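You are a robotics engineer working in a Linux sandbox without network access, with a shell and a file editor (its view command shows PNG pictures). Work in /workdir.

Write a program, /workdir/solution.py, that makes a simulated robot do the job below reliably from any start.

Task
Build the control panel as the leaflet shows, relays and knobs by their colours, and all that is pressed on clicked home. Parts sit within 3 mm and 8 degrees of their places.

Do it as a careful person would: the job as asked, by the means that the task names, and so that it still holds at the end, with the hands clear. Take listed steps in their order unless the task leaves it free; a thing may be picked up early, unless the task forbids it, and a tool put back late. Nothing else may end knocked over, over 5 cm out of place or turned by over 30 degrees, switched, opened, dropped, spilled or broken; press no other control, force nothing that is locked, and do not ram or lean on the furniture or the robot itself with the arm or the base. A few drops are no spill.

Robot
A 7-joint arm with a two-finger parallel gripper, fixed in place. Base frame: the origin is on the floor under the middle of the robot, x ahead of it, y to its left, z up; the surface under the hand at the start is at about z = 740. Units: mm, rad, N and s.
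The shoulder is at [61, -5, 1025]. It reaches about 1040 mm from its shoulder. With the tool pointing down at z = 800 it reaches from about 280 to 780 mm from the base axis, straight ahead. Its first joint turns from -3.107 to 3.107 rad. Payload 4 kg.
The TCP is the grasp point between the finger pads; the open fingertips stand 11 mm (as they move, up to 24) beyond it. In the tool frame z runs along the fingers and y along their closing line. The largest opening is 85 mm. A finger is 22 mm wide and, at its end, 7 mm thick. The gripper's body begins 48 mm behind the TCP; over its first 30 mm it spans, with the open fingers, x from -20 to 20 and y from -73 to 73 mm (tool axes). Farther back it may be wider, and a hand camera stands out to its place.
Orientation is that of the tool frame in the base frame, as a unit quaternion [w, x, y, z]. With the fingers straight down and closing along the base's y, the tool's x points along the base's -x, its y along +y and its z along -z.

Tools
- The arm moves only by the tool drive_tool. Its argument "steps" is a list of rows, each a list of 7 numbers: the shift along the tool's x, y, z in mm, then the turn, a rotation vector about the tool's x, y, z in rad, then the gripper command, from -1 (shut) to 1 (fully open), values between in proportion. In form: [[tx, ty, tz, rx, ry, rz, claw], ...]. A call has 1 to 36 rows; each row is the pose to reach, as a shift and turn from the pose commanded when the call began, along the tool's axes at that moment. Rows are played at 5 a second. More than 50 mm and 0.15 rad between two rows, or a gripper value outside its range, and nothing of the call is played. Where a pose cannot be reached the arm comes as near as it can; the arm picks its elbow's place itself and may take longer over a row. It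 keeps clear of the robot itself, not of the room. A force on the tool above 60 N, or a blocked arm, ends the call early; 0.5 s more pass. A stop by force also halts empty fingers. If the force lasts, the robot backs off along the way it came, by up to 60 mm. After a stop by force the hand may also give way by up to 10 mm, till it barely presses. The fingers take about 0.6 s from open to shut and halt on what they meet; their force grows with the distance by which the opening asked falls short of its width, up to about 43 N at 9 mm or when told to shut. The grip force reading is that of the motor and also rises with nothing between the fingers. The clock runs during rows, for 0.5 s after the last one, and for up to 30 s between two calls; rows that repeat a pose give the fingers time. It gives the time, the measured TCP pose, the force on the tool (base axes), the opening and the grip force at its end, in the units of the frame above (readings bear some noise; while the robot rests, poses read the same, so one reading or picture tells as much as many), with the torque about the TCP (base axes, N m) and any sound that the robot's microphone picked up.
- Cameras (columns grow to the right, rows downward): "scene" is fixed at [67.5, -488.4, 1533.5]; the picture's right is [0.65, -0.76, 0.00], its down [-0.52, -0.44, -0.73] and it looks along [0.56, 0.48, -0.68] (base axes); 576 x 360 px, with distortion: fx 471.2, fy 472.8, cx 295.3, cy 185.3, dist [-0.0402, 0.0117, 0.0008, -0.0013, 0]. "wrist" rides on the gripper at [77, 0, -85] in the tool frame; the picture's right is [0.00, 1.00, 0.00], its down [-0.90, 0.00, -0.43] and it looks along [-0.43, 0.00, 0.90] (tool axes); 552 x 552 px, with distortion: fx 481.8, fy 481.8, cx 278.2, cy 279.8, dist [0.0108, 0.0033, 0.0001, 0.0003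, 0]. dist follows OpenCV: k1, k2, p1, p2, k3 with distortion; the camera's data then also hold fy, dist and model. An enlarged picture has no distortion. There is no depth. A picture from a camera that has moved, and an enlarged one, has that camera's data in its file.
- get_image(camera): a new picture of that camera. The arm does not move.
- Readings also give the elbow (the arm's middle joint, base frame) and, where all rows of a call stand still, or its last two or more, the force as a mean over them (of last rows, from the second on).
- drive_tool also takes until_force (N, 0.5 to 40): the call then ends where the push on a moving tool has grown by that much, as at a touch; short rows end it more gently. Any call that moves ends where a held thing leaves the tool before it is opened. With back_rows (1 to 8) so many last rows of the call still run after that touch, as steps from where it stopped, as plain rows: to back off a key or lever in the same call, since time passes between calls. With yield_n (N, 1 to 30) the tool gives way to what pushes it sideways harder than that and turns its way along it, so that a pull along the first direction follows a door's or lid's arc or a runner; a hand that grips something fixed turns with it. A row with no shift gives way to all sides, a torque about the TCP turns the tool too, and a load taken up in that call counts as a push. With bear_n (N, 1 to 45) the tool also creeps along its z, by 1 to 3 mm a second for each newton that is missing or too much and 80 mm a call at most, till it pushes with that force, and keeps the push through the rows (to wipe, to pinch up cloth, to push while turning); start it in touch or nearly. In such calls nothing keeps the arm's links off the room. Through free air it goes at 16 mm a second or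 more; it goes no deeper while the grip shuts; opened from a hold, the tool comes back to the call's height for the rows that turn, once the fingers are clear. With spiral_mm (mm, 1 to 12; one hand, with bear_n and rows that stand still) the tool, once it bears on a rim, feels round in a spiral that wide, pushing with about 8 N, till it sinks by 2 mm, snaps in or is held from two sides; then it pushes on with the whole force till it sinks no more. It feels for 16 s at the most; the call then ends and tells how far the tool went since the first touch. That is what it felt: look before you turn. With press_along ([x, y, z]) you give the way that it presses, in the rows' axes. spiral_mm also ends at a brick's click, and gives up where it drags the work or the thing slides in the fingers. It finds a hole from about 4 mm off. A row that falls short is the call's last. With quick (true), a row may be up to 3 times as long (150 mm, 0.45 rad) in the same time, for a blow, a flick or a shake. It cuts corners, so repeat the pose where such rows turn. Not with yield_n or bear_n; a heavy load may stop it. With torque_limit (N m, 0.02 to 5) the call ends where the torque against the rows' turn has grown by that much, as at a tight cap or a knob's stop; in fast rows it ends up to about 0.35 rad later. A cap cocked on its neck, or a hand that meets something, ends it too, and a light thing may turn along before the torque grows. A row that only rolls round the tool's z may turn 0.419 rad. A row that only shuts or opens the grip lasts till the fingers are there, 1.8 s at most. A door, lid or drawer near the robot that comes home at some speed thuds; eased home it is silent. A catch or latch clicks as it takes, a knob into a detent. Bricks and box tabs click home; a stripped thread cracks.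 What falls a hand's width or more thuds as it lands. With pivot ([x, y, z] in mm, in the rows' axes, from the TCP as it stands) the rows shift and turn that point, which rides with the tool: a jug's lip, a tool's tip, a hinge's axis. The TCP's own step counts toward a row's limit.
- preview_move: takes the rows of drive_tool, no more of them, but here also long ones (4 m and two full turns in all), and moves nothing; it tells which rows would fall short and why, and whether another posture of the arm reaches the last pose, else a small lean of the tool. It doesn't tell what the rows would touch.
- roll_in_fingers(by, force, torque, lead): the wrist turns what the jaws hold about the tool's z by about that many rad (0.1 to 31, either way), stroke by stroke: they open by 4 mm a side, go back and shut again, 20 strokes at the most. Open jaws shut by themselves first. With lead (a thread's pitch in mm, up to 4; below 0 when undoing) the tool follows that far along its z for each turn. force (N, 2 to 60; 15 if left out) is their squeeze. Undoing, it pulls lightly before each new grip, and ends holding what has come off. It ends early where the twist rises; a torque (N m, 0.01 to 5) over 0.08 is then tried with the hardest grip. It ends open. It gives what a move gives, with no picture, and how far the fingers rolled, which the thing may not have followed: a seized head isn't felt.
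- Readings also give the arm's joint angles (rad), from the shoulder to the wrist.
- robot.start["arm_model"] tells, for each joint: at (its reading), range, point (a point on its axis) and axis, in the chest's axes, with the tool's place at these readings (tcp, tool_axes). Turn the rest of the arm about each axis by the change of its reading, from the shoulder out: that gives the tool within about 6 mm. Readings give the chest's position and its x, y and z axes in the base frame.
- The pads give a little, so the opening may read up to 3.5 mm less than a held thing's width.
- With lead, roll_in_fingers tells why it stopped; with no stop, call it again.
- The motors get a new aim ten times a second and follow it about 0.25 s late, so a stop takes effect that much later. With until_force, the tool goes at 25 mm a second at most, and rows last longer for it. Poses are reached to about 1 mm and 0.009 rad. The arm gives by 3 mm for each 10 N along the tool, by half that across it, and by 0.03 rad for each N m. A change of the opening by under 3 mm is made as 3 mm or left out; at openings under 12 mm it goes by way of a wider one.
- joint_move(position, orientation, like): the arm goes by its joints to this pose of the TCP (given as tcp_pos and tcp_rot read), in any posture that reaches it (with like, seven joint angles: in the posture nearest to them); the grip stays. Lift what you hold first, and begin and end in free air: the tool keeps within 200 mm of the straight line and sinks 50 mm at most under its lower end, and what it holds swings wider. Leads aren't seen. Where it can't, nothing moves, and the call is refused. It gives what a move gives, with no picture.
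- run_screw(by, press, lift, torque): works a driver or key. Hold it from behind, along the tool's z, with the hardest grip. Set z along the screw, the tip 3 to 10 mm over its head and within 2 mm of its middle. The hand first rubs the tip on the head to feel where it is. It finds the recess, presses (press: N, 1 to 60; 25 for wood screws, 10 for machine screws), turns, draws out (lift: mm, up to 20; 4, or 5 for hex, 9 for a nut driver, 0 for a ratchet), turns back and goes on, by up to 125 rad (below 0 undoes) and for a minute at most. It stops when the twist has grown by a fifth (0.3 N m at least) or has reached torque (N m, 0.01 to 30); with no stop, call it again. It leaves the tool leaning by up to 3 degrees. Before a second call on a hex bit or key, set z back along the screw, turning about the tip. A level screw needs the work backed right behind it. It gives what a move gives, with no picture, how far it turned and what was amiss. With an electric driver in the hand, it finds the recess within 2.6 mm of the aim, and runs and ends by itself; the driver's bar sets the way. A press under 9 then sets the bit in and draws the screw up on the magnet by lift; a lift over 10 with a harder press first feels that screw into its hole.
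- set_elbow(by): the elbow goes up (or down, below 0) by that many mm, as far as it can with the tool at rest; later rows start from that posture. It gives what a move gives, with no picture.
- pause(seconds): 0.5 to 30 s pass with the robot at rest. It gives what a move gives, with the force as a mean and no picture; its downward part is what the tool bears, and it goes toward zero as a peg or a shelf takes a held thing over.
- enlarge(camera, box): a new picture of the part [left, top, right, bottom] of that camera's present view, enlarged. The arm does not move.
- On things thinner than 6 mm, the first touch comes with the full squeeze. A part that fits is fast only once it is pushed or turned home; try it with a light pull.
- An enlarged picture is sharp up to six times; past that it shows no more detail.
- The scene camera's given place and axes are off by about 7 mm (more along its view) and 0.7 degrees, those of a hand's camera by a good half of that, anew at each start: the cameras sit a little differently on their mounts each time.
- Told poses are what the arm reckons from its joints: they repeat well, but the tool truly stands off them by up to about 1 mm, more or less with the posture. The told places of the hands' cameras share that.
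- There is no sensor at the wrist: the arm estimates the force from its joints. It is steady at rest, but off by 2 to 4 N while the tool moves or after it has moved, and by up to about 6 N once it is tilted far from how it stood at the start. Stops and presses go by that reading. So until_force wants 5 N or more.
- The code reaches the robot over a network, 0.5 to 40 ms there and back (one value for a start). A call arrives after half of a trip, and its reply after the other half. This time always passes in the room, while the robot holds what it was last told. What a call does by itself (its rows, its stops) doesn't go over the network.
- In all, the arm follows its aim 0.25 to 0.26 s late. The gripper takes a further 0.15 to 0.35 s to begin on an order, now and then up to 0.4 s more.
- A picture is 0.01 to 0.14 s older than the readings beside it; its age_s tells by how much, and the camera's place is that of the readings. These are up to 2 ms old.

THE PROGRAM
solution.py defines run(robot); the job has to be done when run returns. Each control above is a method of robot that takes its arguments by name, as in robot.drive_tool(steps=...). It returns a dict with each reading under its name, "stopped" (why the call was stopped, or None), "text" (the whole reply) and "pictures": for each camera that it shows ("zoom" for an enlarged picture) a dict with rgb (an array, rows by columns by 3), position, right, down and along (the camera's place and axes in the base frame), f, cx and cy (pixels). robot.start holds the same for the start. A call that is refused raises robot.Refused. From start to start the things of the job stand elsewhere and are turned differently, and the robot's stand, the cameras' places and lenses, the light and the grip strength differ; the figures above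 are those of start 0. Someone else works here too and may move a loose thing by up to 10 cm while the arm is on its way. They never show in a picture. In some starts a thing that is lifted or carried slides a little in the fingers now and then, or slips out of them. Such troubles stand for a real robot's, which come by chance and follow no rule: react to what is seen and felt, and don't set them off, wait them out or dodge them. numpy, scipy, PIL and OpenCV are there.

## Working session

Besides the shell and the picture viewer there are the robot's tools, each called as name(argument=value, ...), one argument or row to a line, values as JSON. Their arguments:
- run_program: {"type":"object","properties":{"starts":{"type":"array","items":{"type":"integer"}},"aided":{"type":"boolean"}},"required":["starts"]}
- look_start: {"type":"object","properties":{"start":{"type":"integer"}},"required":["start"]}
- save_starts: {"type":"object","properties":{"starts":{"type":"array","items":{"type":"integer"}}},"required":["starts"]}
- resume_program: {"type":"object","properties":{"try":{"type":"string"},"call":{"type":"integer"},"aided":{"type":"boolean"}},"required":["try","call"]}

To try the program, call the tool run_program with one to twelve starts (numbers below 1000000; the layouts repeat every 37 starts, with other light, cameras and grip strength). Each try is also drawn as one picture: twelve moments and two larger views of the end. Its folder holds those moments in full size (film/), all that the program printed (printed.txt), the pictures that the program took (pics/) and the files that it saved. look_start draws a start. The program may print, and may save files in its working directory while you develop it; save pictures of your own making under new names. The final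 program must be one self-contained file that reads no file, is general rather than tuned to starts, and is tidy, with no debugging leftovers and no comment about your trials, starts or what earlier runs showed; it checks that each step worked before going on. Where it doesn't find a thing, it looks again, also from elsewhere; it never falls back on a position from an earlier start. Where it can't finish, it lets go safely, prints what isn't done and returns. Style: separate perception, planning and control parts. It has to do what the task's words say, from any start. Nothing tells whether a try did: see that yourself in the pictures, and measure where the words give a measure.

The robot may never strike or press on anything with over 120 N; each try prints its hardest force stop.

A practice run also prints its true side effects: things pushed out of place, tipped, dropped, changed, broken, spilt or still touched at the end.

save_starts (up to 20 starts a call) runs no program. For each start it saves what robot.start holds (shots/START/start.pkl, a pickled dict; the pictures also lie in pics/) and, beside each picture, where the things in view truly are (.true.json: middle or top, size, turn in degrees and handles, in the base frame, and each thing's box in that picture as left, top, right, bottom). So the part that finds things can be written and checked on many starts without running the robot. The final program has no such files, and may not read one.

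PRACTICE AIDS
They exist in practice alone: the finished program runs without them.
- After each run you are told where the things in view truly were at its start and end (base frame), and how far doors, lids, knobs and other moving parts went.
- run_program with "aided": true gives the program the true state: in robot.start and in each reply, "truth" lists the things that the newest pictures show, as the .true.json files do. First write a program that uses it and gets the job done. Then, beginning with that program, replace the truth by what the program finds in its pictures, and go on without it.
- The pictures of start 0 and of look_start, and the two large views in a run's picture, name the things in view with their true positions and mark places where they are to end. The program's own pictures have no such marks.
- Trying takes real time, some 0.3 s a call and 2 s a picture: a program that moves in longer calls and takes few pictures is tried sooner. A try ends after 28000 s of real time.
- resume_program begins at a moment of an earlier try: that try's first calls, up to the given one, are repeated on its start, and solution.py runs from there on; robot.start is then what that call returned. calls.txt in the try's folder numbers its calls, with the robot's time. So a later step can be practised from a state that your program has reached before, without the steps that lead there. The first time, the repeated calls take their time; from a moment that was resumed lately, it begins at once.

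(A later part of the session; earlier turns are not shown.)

View /workdir/view/a.png

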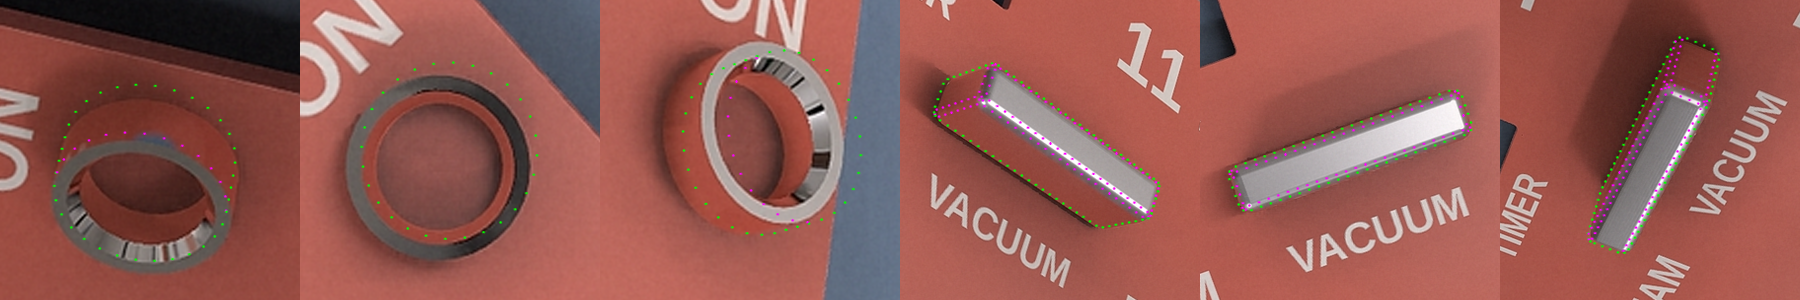

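```bash
cd /workdir && ls && wc src/* dev/* && cat src/a_geometry.py
```

```text
dev
pics
runs
shots
solution.py
src
start0
view
  219  1064  9032 src/a_geometry.py
   66   443  3324 src/b_catalogue.py
  167   978  8604 src/c_vision.py
   36   244  1882 src/d_scene.py
  110   381  6080 dev/base.py
   42   132  2498 dev/cal_first.py
   18    72  1079 dev/lib.py
   17    66   938 dev/mont.py
   53   155  3216 dev/vis.py
  728  3535 36653 total
"""Builds the control panel that the leaflet shows.

The file has five parts: geometry, the catalogue of the kit, perception, planning and control.
Lengths are in mm, angles in rad and forces in N. A pose is a 4 x 4 matrix.
"""
import itertools
from dataclasses import dataclass, field

import cv2
import numpy as np
from scipy.optimize import least_squares, linear_sum_assignment
from scipy.spatial import ConvexHull
from scipy.spatial.transform import Rotation

# ======================================================================================
# Geometry
# ======================================================================================

X, Y, Z = np.eye(3)
CORNERS = np.array(list(itertools.product((-1.0, 1.0), repeat=3)))
inv = np.linalg.inv
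norm = np.linalg.norm


class Trouble(Exception):
    """A step did not go as it should."""


def unit(v):
    return v / norm(v, axis=-1, keepdims=True)


def turn(vector):
    """The rotation matrix of a rotation vector."""
    return Rotation.from_rotvec(vector).as_matrix()


def turn_of(matrix):
    """The rotation vector of a rotation matrix or of a pose."""
    return Rotation.from_matrix(matrix[..., :3, :3]).as_rotvec()


def swing(a, b):
    """The shortest rotation that takes the direction a to the direction b."""
    axis = np.cross(a, b)
    return turn(axis * np.arctan2(norm(axis), a @ b) / max(norm(axis), 1e-12))


def pose(rotation=np.eye(3), at=(0, 0, 0)):
    rotation, at = np.asarray(rotation), np.asarray(at, float)
    result = np.zeros(np.broadcast_shapes(rotation.shape[:-2], at.shape[:-1]) + (4, 4))
    result[..., :3, :3], result[..., :3, 3], result[..., 3, 3] = rotation, at, 1
    return result


def twist(six):
    """The pose of a shift followed by a rotation vector."""
    return pose(turn(six[3:]), six[:3])


def shifted(frame, by):
    return pose(at=by) @ frame


def apply(frame, points):
    return np.asarray(points, float) @ frame[:3, :3].T + frame[:3, 3]


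def heading(angle):
    return np.stack([np.cos(angle), np.sin(angle), np.zeros_like(angle)], -1)


def angles(count, span=2 * np.pi):
    return np.arange(count) * span / count


def grid(xs, ys, zs=(0.0,)):
    return np.stack(np.meshgrid(xs, ys, zs, indexing="ij"), -1).reshape(-1, 3).astype(float)


class Boxes:
    """A set of oriented boxes."""

    def __init__(self, frames=(), halves=()):
        self.frames = np.array(frames, float).reshape(-1, 4, 4)
        self.halves = np.array(halves, float).reshape(-1, 3)

    @classmethod
    def spanning(cls, *spans):
        """Upright boxes, each given as (x0, x1, y0, y1, z0, z1)."""
        spans = np.array(spans, float).reshape(-1, 3, 2)
        return cls(pose(at=spans.mean(2)), abs(spans[..., 1] - spans[..., 0]) / 2)

    def __add__(self, other):
        return Boxes(np.concatenate([self.frames, other.frames]), np.concatenate([self.halves, other.halves]))

    def __getitem__(self, which):
        return Boxes(self.frames[which], self.halves[which])

    def moved(self, frame):
        return Boxes(frame @ self.frames, self.halves)

    def grown(self, by):
        return Boxes(self.frames, self.halves + by)

    def corners(self):
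        return (CORNERS * self.halves[:, None]) @ self.frames[:, :3, :3].swapaxes(1, 2) + self.frames[:, None, :3, 3]

    def clearance(self, frames, others, enough=25.0):
        """For each of the frames and each box moved by it: its gap to the others, up to `enough`."""
        mine = frames[:, None] @ self.frames
        gaps = np.full(mine.shape[:2], float(enough))
        radii = norm(self.halves, axis=1)
        for frame, half in zip(others.frames, others.halves):
            middles = (mine[..., :3, 3] - frame[:3, 3]) @ frame[:3, :3]
            near = np.nonzero(norm(np.maximum(abs(middles) - half, 0), axis=-1) - radii < gaps)
            if len(near[0]):
                axes = mine[near][:, :3, :3].swapaxes(1, 2) @ frame[:3, :3]
                gaps[near] = np.minimum(gaps[near], separation(middles[near], axes, self.halves[near[1]], half))
        return gaps

    def hide(self, points, eye):
        """Which of the points the boxes hide from the eye."""
        start = (points - self.frames[:, None, :3, 3]) @ self.frames[:, :3, :3]
        along = (eye - points) @ self.frames[:, :3, :3] + 1e-9
        a, b = (self.halves[:, None] - start) / along, (-self.halves[:, None] - start) / along
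        return (np.minimum(a, b).max(2).clip(0) < np.maximum(a, b).min(2).clip(None, 1)).any(0)


def separation(middles, axes, halves, half):
    """The gap between oriented boxes and an upright box at the origin, by separating axes."""
    own = np.broadcast_to(np.eye(3), axes.shape)
    crossed = np.cross(axes[:, :, None], own[:, None]).reshape(-1, 9, 3)
    tests = unit(np.concatenate([own, axes, crossed], 1) + 1e-9)
    reach = (abs(tests @ axes.swapaxes(1, 2)) * halves[:, None]).sum(2) + abs(tests) @ half
    return (abs((tests * middles[:, None]).sum(2)) - reach).max(1)


class Solid:
    """A union of convex pieces, with sample points along its edges."""

    def __init__(self, *pieces, spacing=1.6):
        self.vertices = np.vstack(pieces)
        self.faces, samples = [], []
        for vertices in pieces:
            hull = ConvexHull(vertices)
            self.faces.append(np.unique(hull.equations.round(5), axis=0))
            for face, k in np.ndindex(hull.neighbors.shape):
                other = hull.neighbors[face, k]
                first, second = hull.equations[[face, other], :3]
                if other > face and first @ second < 0.9995:
                    a, b = vertices[np.delete(hull.simplices[face], k)]
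                    count = round(norm(b - a) / spacing + 0.05)
                    samples += [(a + (b - a) * (i + 0.5) / count, unit(b - a), first, second) for i in range(count)]
        self.points, self.tangents, self.first, self.second = np.array(samples).swapaxes(0, 1)
        self.outward = unit(self.first + self.second)
        self.sharp = (self.first * self.second).sum(1) < 0.95

    @classmethod
    def block(cls, half, bevel):
        return cls(np.vstack([CORNERS * (np.array(half) - bevel * (1 - axis)) for axis in np.eye(3)]), spacing=2.0)

    @classmethod
    def turned(cls, *profiles):
        """A solid of revolution; each convex piece is a list of (radius, height)."""
        return cls(*[np.vstack([r * heading(angles(28)) + z * Z for r, z in profile]) for profile in profiles])

    def crossings(self, points, eye):
        """Whether the sight line through each point meets the solid before it, and anywhere."""
        before, anywhere = np.zeros((2, len(points)), bool)
        for faces in self.faces:
            slope = (eye - points) @ faces[:, :3].T + 1e-9
            at = -(points @ faces[:, :3].T + faces[:, 3]) / slope
            enter, leave = np.where(slope < 0, at, -np.inf).max(1), np.where(slope > 0, at, np.inf).min(1)
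            anywhere |= enter < leave
            before |= (enter < leave) & (leave > 0)
        return before, anywhere

    def edges(self, eye):
        """The edge points that the eye sees: places, tangents, outward normals, and which are outline."""
        sight = eye - self.points
        first, second = (self.first * sight).sum(1) > 0, (self.second * sight).sum(1) > 0
        seen = np.flatnonzero((first != second) | (first & self.sharp))
        outline = (first != second)[seen]
        if len(self.faces) > 1:
            hidden, backed = self.crossings(self.points[seen] + 0.1 * self.outward[seen], eye)
            seen, outline = seen[~hidden], (outline & ~backed)[~hidden]
        return self.points[seen], self.tangents[seen], self.outward[seen], outline


class Marks:
    """Edges of level faces that stand out in one mix of the colour channels."""

    def __init__(self, mix, *loops, far_only=False):
        self.mix, self.far_only = np.array(mix, np.float32), far_only
        self.points, self.outward = np.concatenate(loops, 1)
        self.tangents = np.cross(Z, self.outward)

    def edges(self, eye):
        facing = (self.outward * unit(eye - self.points)).sum(1)
        seen = facing < (0.03 if self.far_only else 1)
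        return self.points[seen], self.tangents[seen], self.outward[seen], np.ones(seen.sum(), bool)


def circle(x, y, z, radius, side=1, count=24):
    """Points and normals of a level circle; `side` is -1 round a hole."""
    normals = heading(angles(count))
    return np.array([radius * normals + [x, y, z], side * normals])


def rectangle(x, y, z, half_x, half_y, side=1, corner=2.5, spacing=3.0):
    """Points and normals of a level rectangle without its corners; `side` is -1 round a hole."""
    samples = []
    for normal, out, along, half in ((X, half_x, Y, half_y), (Y, half_y, X, half_x)):
        for sign, s in itertools.product((1, -1), np.linspace(corner - half, half - corner, int(2 * half / spacing))):
            samples.append((sign * out * normal + s * along + [x, y, z], side * sign * normal))
    return np.array(samples).swapaxes(0, 1)
```

```bash
cd /workdir && cat src/b_catalogue.py src/c_vision.py src/d_scene.py
```

```text
# ======================================================================================
# Catalogue of the kit
# A part's frame lies in its middle, with its axes as they are once it is fitted.
# The board's frame lies under its middle on the mat, with x toward the timer's side.
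# ======================================================================================

@dataclass(frozen=True, eq=False)
class Kind:
    name: str
    colour: str
    model: object
    half: np.ndarray            # half its extent
    hold: tuple                 # the heights between which the pads bear on it
    round: bool = True
    clicks: bool = True
    entry: float = 8.0          # how far above its seat it first meets the socket or stud
    sunk: float = 0.0           # how much of it, from below, the fingers must leave free


def relay(colour):
    half = np.array([12, 9, 13.5])
    return Kind(f"{colour} relay", colour, Solid.block(half, 0.8), half, (-13, 13), round=False, sunk=10)


def knob(colour):
    model = Solid.turned([(11.7, -9), (11.6, 7.6), (10, 9)])
    return Kind(f"{colour} knob", colour, model, np.array([11.7, 11.7, 9]), (-9, 7), entry=12, sunk=1)


RELAYS = {colour: relay(colour) for colour in ("orange", "yellow", "blue", "white")}
KNOBS = {colour: knob(colour) for colour in ("white", "teal", "purple")}
FUSE = Kind("fuse carrier", "brown",
            Solid.turned([(5.8, -13.5), (7, -12.3), (7, 0.6)], [(8.3, 0.4), (8.3, 12.5), (7.4, 13.4)]),
            np.array([8.3, 8.3, 13.5]), (0.5, 12.5), entry=12, sunk=13)
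TIMER = Kind("timer module", "black", Solid.block((12, 25, 18), 0.8), np.array([12, 25, 18.0]), (-17, 17),
             round=False, sunk=14)
PILLAR = Kind("spacer pillar", "cream", Solid.turned([(7.5, -16.9), (7.5, 16.9)]), np.array([7.5, 7.5, 17]),
              (-17, 17), clicks=False, entry=47, sunk=14)
CAP = Kind("retaining cap", "black", Solid.turned([(8, -7.5), (8, 5.5), (5.6, 7.5)]), np.array([8, 8, 7.5]),
           (-7.5, 5.5), entry=10)
LAMP = Kind("lamp lens", "red",
            Solid.turned([(4.5, -10), (6, -8.5), (6, -2.3)], [(7.5, -2.5), (7.5, 6.6), (5.4, 9.7)]),
            np.array([7.5, 7.5, 10]), (-2.5, 6.6), entry=7, sunk=6)

STUDS = [(x, y) for x in (46, -46) for y in (96, -96)]
RELAY_SOCKETS = [(-6, y) for y in (66, 22, -22, -66)]  # from left to right, as the leaflet draws them
SHAFTS = [(-44, y) for y in (55, 0, -55)]
FUSE_HOLDERS = [(40, -28), (40, -64)]
TIMER_FRAME, LAMP_RING = (38, 42), (0, -98)
BOARD_TOP, PLATE_TOP, MAT_THICKNESS = 18.0, 55.0, 10.0

BOARD = Marks((0.6, 0.1, 0.3),
              rectangle(0.9, 0, 12.9, 62, 113, side=-1, corner=6, spacing=5),
              *[rectangle(*at, 26, 15.6, 12.6) for at in RELAY_SOCKETS],
              *[rectangle(*at, 26, 13.55, 10.55, side=-1) for at in RELAY_SOCKETS],
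              *[circle(*at, 26.8, 8.1) for at in SHAFTS])


def posts(places, half_x, half_y, top, foot=0):
    return Boxes.spanning(*[(x - half_x, x + half_x, y - half_y, y + half_y, foot, top) for x, y in places])


BOARD_BODY = (posts([(0, 0)], 63, 113, 14) + posts([(0, 0)], 57, 107, BOARD_TOP) + posts(STUDS, 3, 3, 65)
              + posts(RELAY_SOCKETS, 15.6, 12.6, 26) + posts(SHAFTS, 7.5, 7.5, 27) + posts(SHAFTS, 3, 3, 67)
              + posts(FUSE_HOLDERS, 9.5, 9.5, 30) + posts([TIMER_FRAME], 15.5, 28.5, 26))

# ======================================================================================
# Perception: pictures and model fitting
# ======================================================================================

class View:
    """An undistorted picture and the pose of its camera."""

    def __init__(self, picture, mount=np.eye(4), screens=Boxes()):
        self.focal = picture["f"]
        self.matrix = np.array([[self.focal, 0, picture["cx"]], [0, picture.get("fy", self.focal), picture["cy"]], Z])
        self.rgb = picture["rgb"]
        self.size = np.array(self.rgb.shape[1::-1])
        if picture.get("dist") is not None:
            maps = cv2.initUndistortRectifyMap(
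                self.matrix, np.array(picture["dist"]), None, self.matrix, self.rgb.shape[1::-1], cv2.CV_32FC1)
            self.rgb = cv2.remap(self.rgb, *maps, cv2.INTER_CUBIC, borderMode=cv2.BORDER_REPLICATE)
        self.smooth = cv2.GaussianBlur(self.rgb.astype(np.float32), (0, 0), 0.8)
        axes = np.array([picture["right"], picture["down"], picture["along"]]).T
        self.told = pose(turn(turn_of(axes)), picture["position"])
        self.frame = self.told @ mount
        self.screens = screens
        self.white = None

    @property
    def eye(self):
        return self.frame[:3, 3]

    def project(self, points):
        local = (points - self.eye) @ self.frame[:3, :3] @ self.matrix.T
        return local[..., :2] / local[..., 2:].clip(1e-3)

    def rays(self, pixels):
        return unit(np.insert(np.asarray(pixels, float), 2, 1, -1) @ (self.frame[:3, :3] @ inv(self.matrix)).T)

    def on_level(self, pixels, height):
        rays = self.rays(pixels)
        return self.eye + rays * (height - self.eye[2]) / rays[..., 2:].clip(None, -1e-3)

    def pixel_size(self, point):
        return abs((point - self.eye) @ self.frame[:3, 2]) / self.focal

    def frames(self, points, border=3):
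        pixels = self.project(points)
        return ((pixels >= border) & (pixels < self.size - border - 1)).all(-1)

    def shows(self, points):
        return self.frames(points) & ~self.screens.hide(points, self.eye)

    def sample(self, points, image=None):
        """The picture's values where the points appear."""
        image = self.smooth if image is None else image
        pixels = self.project(points).astype(np.float32)
        if not pixels.size:
            return np.zeros(points.shape[:-1] + image.shape[2:], np.float32)
        values = cv2.remap(image, pixels.reshape(len(pixels), -1, 2), None, cv2.INTER_LINEAR,
                           borderMode=cv2.BORDER_REPLICATE)
        return values.reshape(points.shape[:-1] + image.shape[2:])

    def cover(self, boxes):
        """The mask of the pixels that the boxes cover."""
        mask = np.zeros(self.rgb.shape[:2], np.uint8)
        for corners in boxes.corners():
            if ((corners - self.eye) @ self.frame[:3, 2]).min() > 1:
                cv2.fillConvexPoly(mask, cv2.convexHull(self.project(corners).round().astype(np.int32)), 1)
        return mask > 0

    def edges_of(self, model, frame):
        """The model's edge points in view, their outward normals across the sight line, and which are outline."""
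        points, tangents, outward, outline = model.edges(apply(inv(frame), self.eye))
        points = apply(frame, points)
        across = unit(np.cross(tangents @ frame[:3, :3].T, self.eye - points))
        across *= np.where((across * (outward @ frame[:3, :3].T)).sum(1) < 0, -1, 1)[:, None]
        seen = self.shows(points)
        return points[seen], across[seen], outline[seen]

    def find_edges(self, points, across, reach, mix=None):
        """Looks for an edge within reach of each point; gives its distance and its strength."""
        pixel = self.pixel_size(points.mean(0))
        step = max(pixel / 2, reach / 20)
        offsets = np.arange(-int(reach / step) - 3, int(reach / step) + 4) * step
        along = unit(np.cross(across, self.eye - points)) * max(pixel, 0.5)
        lines = points[:, None] + offsets[:, None] * across[:, None]
        profiles = sum(self.sample(lines + k * along[:, None]) for k in (-1, 0, 1)) / 3
        slopes = (profiles[:, :-2] - profiles[:, 2:]) * pixel / (2 * step)
        slopes = norm(slopes, axis=2) / np.sqrt(3) if mix is None else slopes @ mix
        before, here, after = slopes[:, :-2], slopes[:, 1:-1], slopes[:, 2:]
        offsets = offsets[2:-2]
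        peaks = np.where((here >= before) & (here >= after), here, 0)
        best = np.arange(len(points)), (np.sqrt(peaks.clip(0)) / (1 + (offsets / reach) ** 2)).argmax(1)
        bend = np.minimum(before[best] - 2 * here[best] + after[best], -1e-6)
        return offsets[best[1]] + step * (0.5 * (before[best] - after[best]) / bend).clip(-1, 1), peaks[best].clip(0)


FAINT_EDGE = 1.2  # grey levels per pixel
LOOSELY = np.diag([0.1, 0.1, 0.1, 2.0, 2.0, 2.0])


def fit(model, frame, views, reaches, stiffness=LOOSELY):
    """Draws a model onto the edges in the views; `stiffness` ties its shift and turn to the first guess."""
    total = np.zeros(6)
    for reach in reaches:
        slopes, offsets, weights = [], [], []
        for view in views:
            points, across, outline = view.edges_of(model, frame)
            if len(points):
                pixel = view.pixel_size(frame[:3, 3])
                offset, strength = view.find_edges(points, across, max(reach, 1.5 * pixel), getattr(model, "mix", None))
                slopes.append(np.hstack([across, np.cross(points - frame[:3, 3], across)]))
                offsets.append(offset)
                weights.append((strength / FAINT_EDGE - 0.5).clip(0, 2) * np.where(outline, 1, 0.3) / (0.2 + pixel))
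        if not slopes:
            break
        slopes, offsets, weights = np.vstack(slopes), np.concatenate(offsets), np.concatenate(weights)
        change, tie = np.zeros(6), stiffness.T @ stiffness
        for scale in (1.0, 0.5, 0.3, 0.25):
            weighted = slopes.T * weights / (1 + ((offsets - slopes @ change) / (scale * reach)) ** 2)
            change = np.linalg.solve(weighted @ slopes + tie, weighted @ offsets - tie @ total)
        total += change
        frame = pose(turn(change[3:]) @ frame[:3, :3], frame[:3, 3] + change[:3])
    return frame


def edge_support(model, frame, views):
    """The share of the model's edges that the views confirm."""
    confirmed = count = 0.0
    for view in views:
        points, across, outline = view.edges_of(model, frame)
        if len(points):
            tolerance = 0.25 + 0.6 * view.pixel_size(frame[:3, 3])
            offset, strength = view.find_edges(points, across, 3 * tolerance, getattr(model, "mix", None))
            weight = np.where(outline, 1, 0.3)
            close = np.exp(-0.5 * (offset / np.where(outline, tolerance, 1.6 * tolerance)) ** 4)
            confirmed += (weight * close * (strength / FAINT_EDGE - 0.3).clip(0, 1)).sum()
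            count += weight.sum()
    return confirmed / max(count, 10)


def gradients(image, blur):
    image = cv2.GaussianBlur(image, (0, 0), max(blur, 0.5))
    return cv2.Sobel(image, cv2.CV_32F, 1, 0, scale=1 / 8), cv2.Sobel(image, cv2.CV_32F, 0, 1, scale=1 / 8)


def evidence(view, near, region, spread):
    """Four channels for `scan`: the lie of the picture's edges, and the way out of a region (0 to 1)."""
    pixel = view.pixel_size(near)
    gx, gy = gradients(view.smooth, 0.25 / pixel)
    lie = np.dstack([(gx * gx - gy * gy).mean(2), 2 * (gx * gy).mean(2)])
    lie /= norm(lie, axis=2, keepdims=True) + (1.5 * FAINT_EDGE) ** 2
    lie = cv2.GaussianBlur(lie, (0, 0), 0.7 * spread / pixel)
    out = np.dstack(gradients(region.astype(np.float32), spread / pixel)) * np.float32(-2.5 * spread / pixel)
    return np.dstack([lie, out / (norm(out, axis=2, keepdims=True) + 0.5)])


def scan(model, frame, shifts, views, evidences):
    """Tries the model at all shifts from a pose; gives the best score and its pose."""
    scores, count = np.zeros(len(shifts)), 0.0
    for view, channels in zip(views, evidences):
        points, across, outline = view.edges_of(model, frame)
        if len(points):
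            c, s = unit(view.project(points + 0.1 * across) - view.project(points)).T
            weight = np.where(outline, 1, 0.3)
            wanted = np.stack([(c * c - s * s) * weight, 2 * c * s * weight, c * outline, s * outline], -1)
            scores += np.einsum("psc,pc->s", view.sample(points[:, None] + shifts, channels), wanted)
            count += weight.sum()
    return scores.max() / max(count, 10), shifted(frame, shifts[scores.argmax()])


# ======================================================================================
# Perception: the board and the hand camera's mount
# ======================================================================================

FIRMLY = np.diag([0.1, 0.1, 0.1, 20.0, 20.0, 20.0])


def find_marks(marks, guesses, view, radius, depth):
    """Finds a flat thing near one of the guessed poses; gives its pose and its edge support."""
    region = view.smooth @ marks.mix / 100
    middle = guesses[0][:3, 3]
    sight = swing(Z, unit(view.eye - middle))
    for step, count in ((2.5, 3), (1.0, 2)):
        side, deep = np.arange(-radius, radius + 0.1, step), np.arange(-depth, depth + 0.1, 3 * step)
        channels = [evidence(view, middle, region, 0.8 * step)]
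        found = [scan(marks, guess, grid(side, side, [d]) @ sight.T, [view], channels) for guess in guesses for d in deep]
        guesses = [frame for _, frame in sorted(found, key=lambda hit: -hit[0])[:count]]
        radius, depth = 3, 3
    fitted = [fit(marks, guess, [view], (3, 2, 1.5, 1, 0.7, 0.7), FIRMLY) for guess in guesses]
    support = [edge_support(marks, frame, [view]) for frame in fitted]
    return fitted[int(np.argmax(support))], max(support)


def solve_mount(views, boards):
    """From the board's pose as each view shows it: the camera's offset on its mount, the board's pose, the misfit."""
    rims = pose(at=25 * Z)
    seen = [inv(view.frame) @ board @ rims for view, board in zip(views, boards)]

    def misfit(x):
        errors = [inv(boards[0] @ twist(x[6:]) @ rims) @ view.told @ twist(x[:6]) @ s for view, s in zip(views, seen)]
        return np.concatenate([[*e[:3, 3] / 0.3, *turn_of(e) / 0.0015] for e in errors] + [x[:3] / 10])

    found = least_squares(misfit, np.zeros(12), loss="soft_l1")
    return twist(found.x[:6]), boards[0] @ twist(found.x[6:]), found.fun.std()
```

```bash
cd /workdir && cat dev/base.py dev/lib.py dev/mont.py
```

```text
import numpy as np, pickle, json
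from scipy.spatial.transform import Rotation as Rot
from PIL import Image

def quat_to_R(q): return Rot.from_quat([q[1],q[2],q[3],q[0]]).as_matrix()
def R_to_quat(R):
    x,y,z,w=Rot.from_matrix(R).as_quat(); return [w,x,y,z]
DOWN=np.diag([-1.,1,-1])
def rz(a): return Rot.from_rotvec([0,0,a]).as_matrix()
def ry(a): return Rot.from_rotvec([0,a,0]).as_matrix()
def rx(a): return Rot.from_rotvec([a,0,0]).as_matrix()
class Arm:
    def __init__(s,robot):
        s.r=robot; s.last=robot.start
        s.p=np.array(robot.start['tcp_pos'],float); s.R=quat_to_R(robot.start['tcp_rot']); s.claw=1.0
    def go(s,p,R=None,claw=None,step=40,hold=1,**kw):
        R=s.R if R is None else R
        if claw is not None: s.claw=claw
        p=np.array(p,float)
        d=s.R.T@(p-s.p); rv=Rot.from_matrix(s.R.T@R).as_rotvec()
        n=int(max(1,np.ceil(np.linalg.norm(d)/step),np.ceil(np.linalg.norm(rv)/0.13)))
        rows=[[*(d*k/n),*(rv*k/n),s.claw] for k in range(1,n+1)]
        rows+= [rows[-1]]*hold
        s.last=s.r.drive_tool(steps=[[float(v) for v in r] for r in rows],**kw)
        s.p,s.R=p,R
        return s.last
def save(name,pic):
    Image.fromarray(pic['rgb']).save(name+'.png')
    pickle.dump(pic,open(name+'.pkl','wb'))
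def tool(psi,lean=0.0):
    "psi: azimuth of the camera side; lean>0: body leans to the camera side"
    return rz(psi)@ry(lean)@np.diag([1.,-1,-1])
CAM=np.array([77.,0,-85])
def view_pose(pt,R,dist,ang):
    d=np.array([-np.sin(ang),0,np.cos(ang)])
    return np.array(pt,float)-R@(CAM+dist*d)
def proj(pic,P):
    d=np.asarray(P,float)-pic['position']; z=d@pic['along']
    return np.stack([pic['cx']+pic['f']*(d@pic['right'])/z,pic['cy']+pic['f']*(d@pic['down'])/z],-1),z
def zoom(robot,cam,pic,P,half):
    (u,v),z=proj(pic,P); h=half*pic['f']/z
    H,W=pic['rgb'].shape[:2]
    box=[int(max(0,u-h)),int(max(0,v-h)),int(min(W,u+h)),int(min(H,v+h))]
    return robot.enlarge(camera=cam,box=box)['pictures']['zoom']
class Kin:
    def __init__(s,start):
        m=start['arm_model']; C=np.array(start['chest axes']).T; c=np.array(start['chest position'])
        s.q0=np.array(m['at']); s.lim=np.array(m['range'])
        s.P=np.array(m['point'])@C.T+c; s.A=np.array(m['axis'])@C.T; s.A/=np.linalg.norm(s.A,axis=1)[:,None]
        s.p0=C@m['tcp']+c; s.R0=C@np.array(m['tool_axes']).T
        p,R,P,A=s.fk(np.zeros(7))
        s.S=np.array([P[0][0],P[0][1],P[1][2]]); s.l1=P[3][2]-P[1][2]; s.l2=P[5][2]-P[3][2]; s.l3=p[2]-P[5][2]; s.d=P[5][1]-P[0][1]
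    def fk(s,q):
        R=np.eye(3); t=np.zeros(3); P=[];A=[]
        for i in range(7):
            P.append(R@s.P[i]+t); A.append(R@s.A[i])
            Ri=Rot.from_rotvec(s.A[i]*(q[i]-s.q0[i])).as_matrix()
            t=t+R@(s.P[i]-Ri@s.P[i]); R=R@Ri
        return R@s.p0+t,R@s.R0,np.array(P),np.array(A)
    def ik(s,p,R):
        W=np.asarray(p)-s.l3*R[:,2]-s.S; rho=np.hypot(W[0],W[1])
        q1=np.arctan2(W[1],W[0])-np.arcsin(s.d/rho); r=np.sqrt(rho**2-s.d**2)
        c=(r*r+W[2]**2-s.l1**2-s.l2**2)/(2*s.l1*s.l2)
        if abs(c)>1: return None
        q4=np.arccos(c); q2=np.arctan2(r,W[2])-np.arctan2(s.l2*np.sin(q4),s.l1+s.l2*c)
        M=(rz(q1)@ry(q2+q4)).T@R@np.diag([-1.,-1,1])
        q6=np.arccos(M[2,2]); q5=-np.arctan2(M[1,2],M[0,2]); q7=-np.arctan2(M[2,1],-M[2,0])
        return np.array([q1,q2,0,q4,q5,q6,q7])
def jmove(a,k,p,R):
    q=k.ik(p,R)
    a.last=a.r.joint_move(position=[float(v) for v in p],orientation=[float(v) for v in R_to_quat(R)],like=[float(v) for v in q])
    a.p,a.R=np.array(p,float),R
    return q
def sync(a):
    a.p=np.array(a.last['tcp_pos'],float); a.R=quat_to_R(a.last['tcp_rot'])
def brief(r): return ' | '.join(l for l in r['text'].split('\n') if not l.startswith(('chest','elbow','joints allow','joint angles')))
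def travel(a,k,p,R,claw=None):
    if claw is not None: a.claw=claw
    q1=k.ik(p,R); q0=np.array(a.last['joint angles'])
    if q1 is None or np.any(q1<k.lim[:,0]) or np.any(q1>k.lim[:,1]): print('no ik',p,q1); return False
    for n in range(1,100):
        poses=[(a.p,a.R)]+[k.fk(q0+(q1-q0)*i/n)[:2] for i in range(1,n)]+[(np.array(p,float),R)]
        if all(np.linalg.norm(u[0]-v[0])<45 and Rot.from_matrix(u[1].T@v[1]).magnitude()<0.14 for u,v in zip(poses,poses[1:])): break
    poses=poses[1:]+[poses[-1]]*2
    for i in range(0,len(poses),36):
        ch=poses[i:i+36]
        rows=[[float(v) for v in (*(a.R.T@(u-a.p)),*Rot.from_matrix(a.R.T@V).as_rotvec(),a.claw)] for u,V in ch]
        a.last=a.r.drive_tool(steps=rows); a.p,a.R=ch[-1]
        if a.last['stopped']: print('STOP',a.last['stopped']); sync(a); return False
    return True
def tr(r,name): return [(t['centre'],t['yaw'],t['tilt']) for t in r['truth'] if name in t['name']]
def aim(a,k,c,az,tilt,dist,ang=0.33,psi=None):
    "camera at azimuth az from c, tilt from vertical"
    best=None; q0=np.array(a.last['joint angles']); c=np.array(c,float)
    back=-np.array([c[0]-60,c[1],0]); back/=np.linalg.norm(back)
    for pull in (0,0.15,0.3,0.45,0.6,0.8,1.1,1.5):
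        u=np.array([np.sin(tilt)*np.cos(az),np.sin(tilt)*np.sin(az),np.cos(tilt)])+pull*back; u/=np.linalg.norm(u)
        A=Rot.align_vectors([u],[[0,0,1]])[0].as_matrix()
        for ps in ([psi] if psi is not None else np.arange(-3.14,3.14,0.2)):
            R=A@rz(ps)@ry(-ang)@np.diag([1.,-1,-1]); p=view_pose(c,R,dist,ang); q=k.ik(p,R)
            if q is None or q[3]<0.35 or q[5]<0.35 or min((q-k.lim[:,0]).min(),(k.lim[:,1]-q).min())<0.15 or abs(q[4])>2 or p[2]<865: continue
            cost=np.abs(q-q0).sum()+0.3*abs(q[6])+0.5*abs(q[4])
            if best is None or cost<best[0]: best=(cost,p,R)
        if best: break
    if not best: print('no view',c); return False
    return travel(a,k,best[1],best[2])
def wzoom(robot,half,row=224):
    return robot.enlarge(camera='wrist',box=[278-half,row-half,278+half,row+half])['pictures']['zoom']
def keep(name,pic,a,**kw):
    pic=dict(pic,tcp_pos=a.last['tcp_pos'],tcp_rot=a.last['tcp_rot'],q=a.last['joint angles'],gap=a.last['finger_gap'],**kw); pickle.dump(pic,open(name+'.pkl','wb'))
import glob,pickle,sys,time
exec(compile(''.join(open(f).read() for f in sorted(glob.glob('/workdir/src/[a-y]_*.py'))),'src','exec'))
from mont import mont
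from PIL import Image
np.set_printoptions(precision=2,suppress=True,linewidth=190)
def L(f): return pickle.load(open(f,'rb'))
def draw(view,model,frame,half=None,size=300,im=None):
    c=view.project(frame[:3,3]); h=(half or 30)/view.pixel_size(frame[:3,3]); k=size/(2*h)
    M=np.array([[k,0,size/2-k*c[0]],[0,k,size/2-k*c[1]]]); im=cv2.warpAffine(view.rgb if im is None else im,M,(size,size),flags=cv2.INTER_CUBIC)
    P,_,o=view.edges_of(model,frame)
    for p,oo in zip(view.project(P)@M[:,:2].T+M[:,2],o): cv2.circle(im,tuple(int(round(x*16)) for x in p),10,(0,255,0) if oo else (255,0,255),-1,cv2.LINE_AA,4)
    return im
def cases(pat='runs/00[89]_start*'):
    for d in sorted(glob.glob(pat)):
        M=twist(np.load(d+'/cal.npy')[:6])
        for i in range(22):
            fs=sorted(glob.glob(f'{d}/part{i}_*.pkl'))
            if fs: yield d[5:],L(fs[0])['thing'],(lambda fs=fs,M=M:[View(L(f),M) for f in fs])
import sys,numpy as np,cv2
from PIL import Image
def mont(ims,out,cols=3,size=None,labels=None):
    L=[]
    for i,f in enumerate(ims):
        im=np.array(Image.open(f).convert('RGB')) if isinstance(f,str) else np.ascontiguousarray(f)
        s=size or 552
        k=s/max(im.shape[:2]); im=cv2.resize(im,None,fx=k,fy=k,interpolation=cv2.INTER_AREA if k<1 else cv2.INTER_CUBIC)[:s,:s].copy()
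        lab=labels[i] if labels else (f.split('/')[-1][:-4] if isinstance(f,str) else '')
        cv2.putText(im,lab,(3,14),0,0.45,(255,255,0),1,cv2.LINE_AA)
        L.append(im)
    h=max(i.shape[0] for i in L); w=max(i.shape[1] for i in L)
    L=[np.pad(i,((0,h-i.shape[0]),(0,w-i.shape[1]),(0,0))) for i in L]
    while len(L)%cols: L.append(L[0]*0)
    Image.fromarray(np.vstack([np.hstack(L[i:i+cols]) for i in range(0,len(L),cols)])).save(out)
if __name__=='__main__':
    mont(sys.argv[4:],sys.argv[1],int(sys.argv[2]),int(sys.argv[3]))
```

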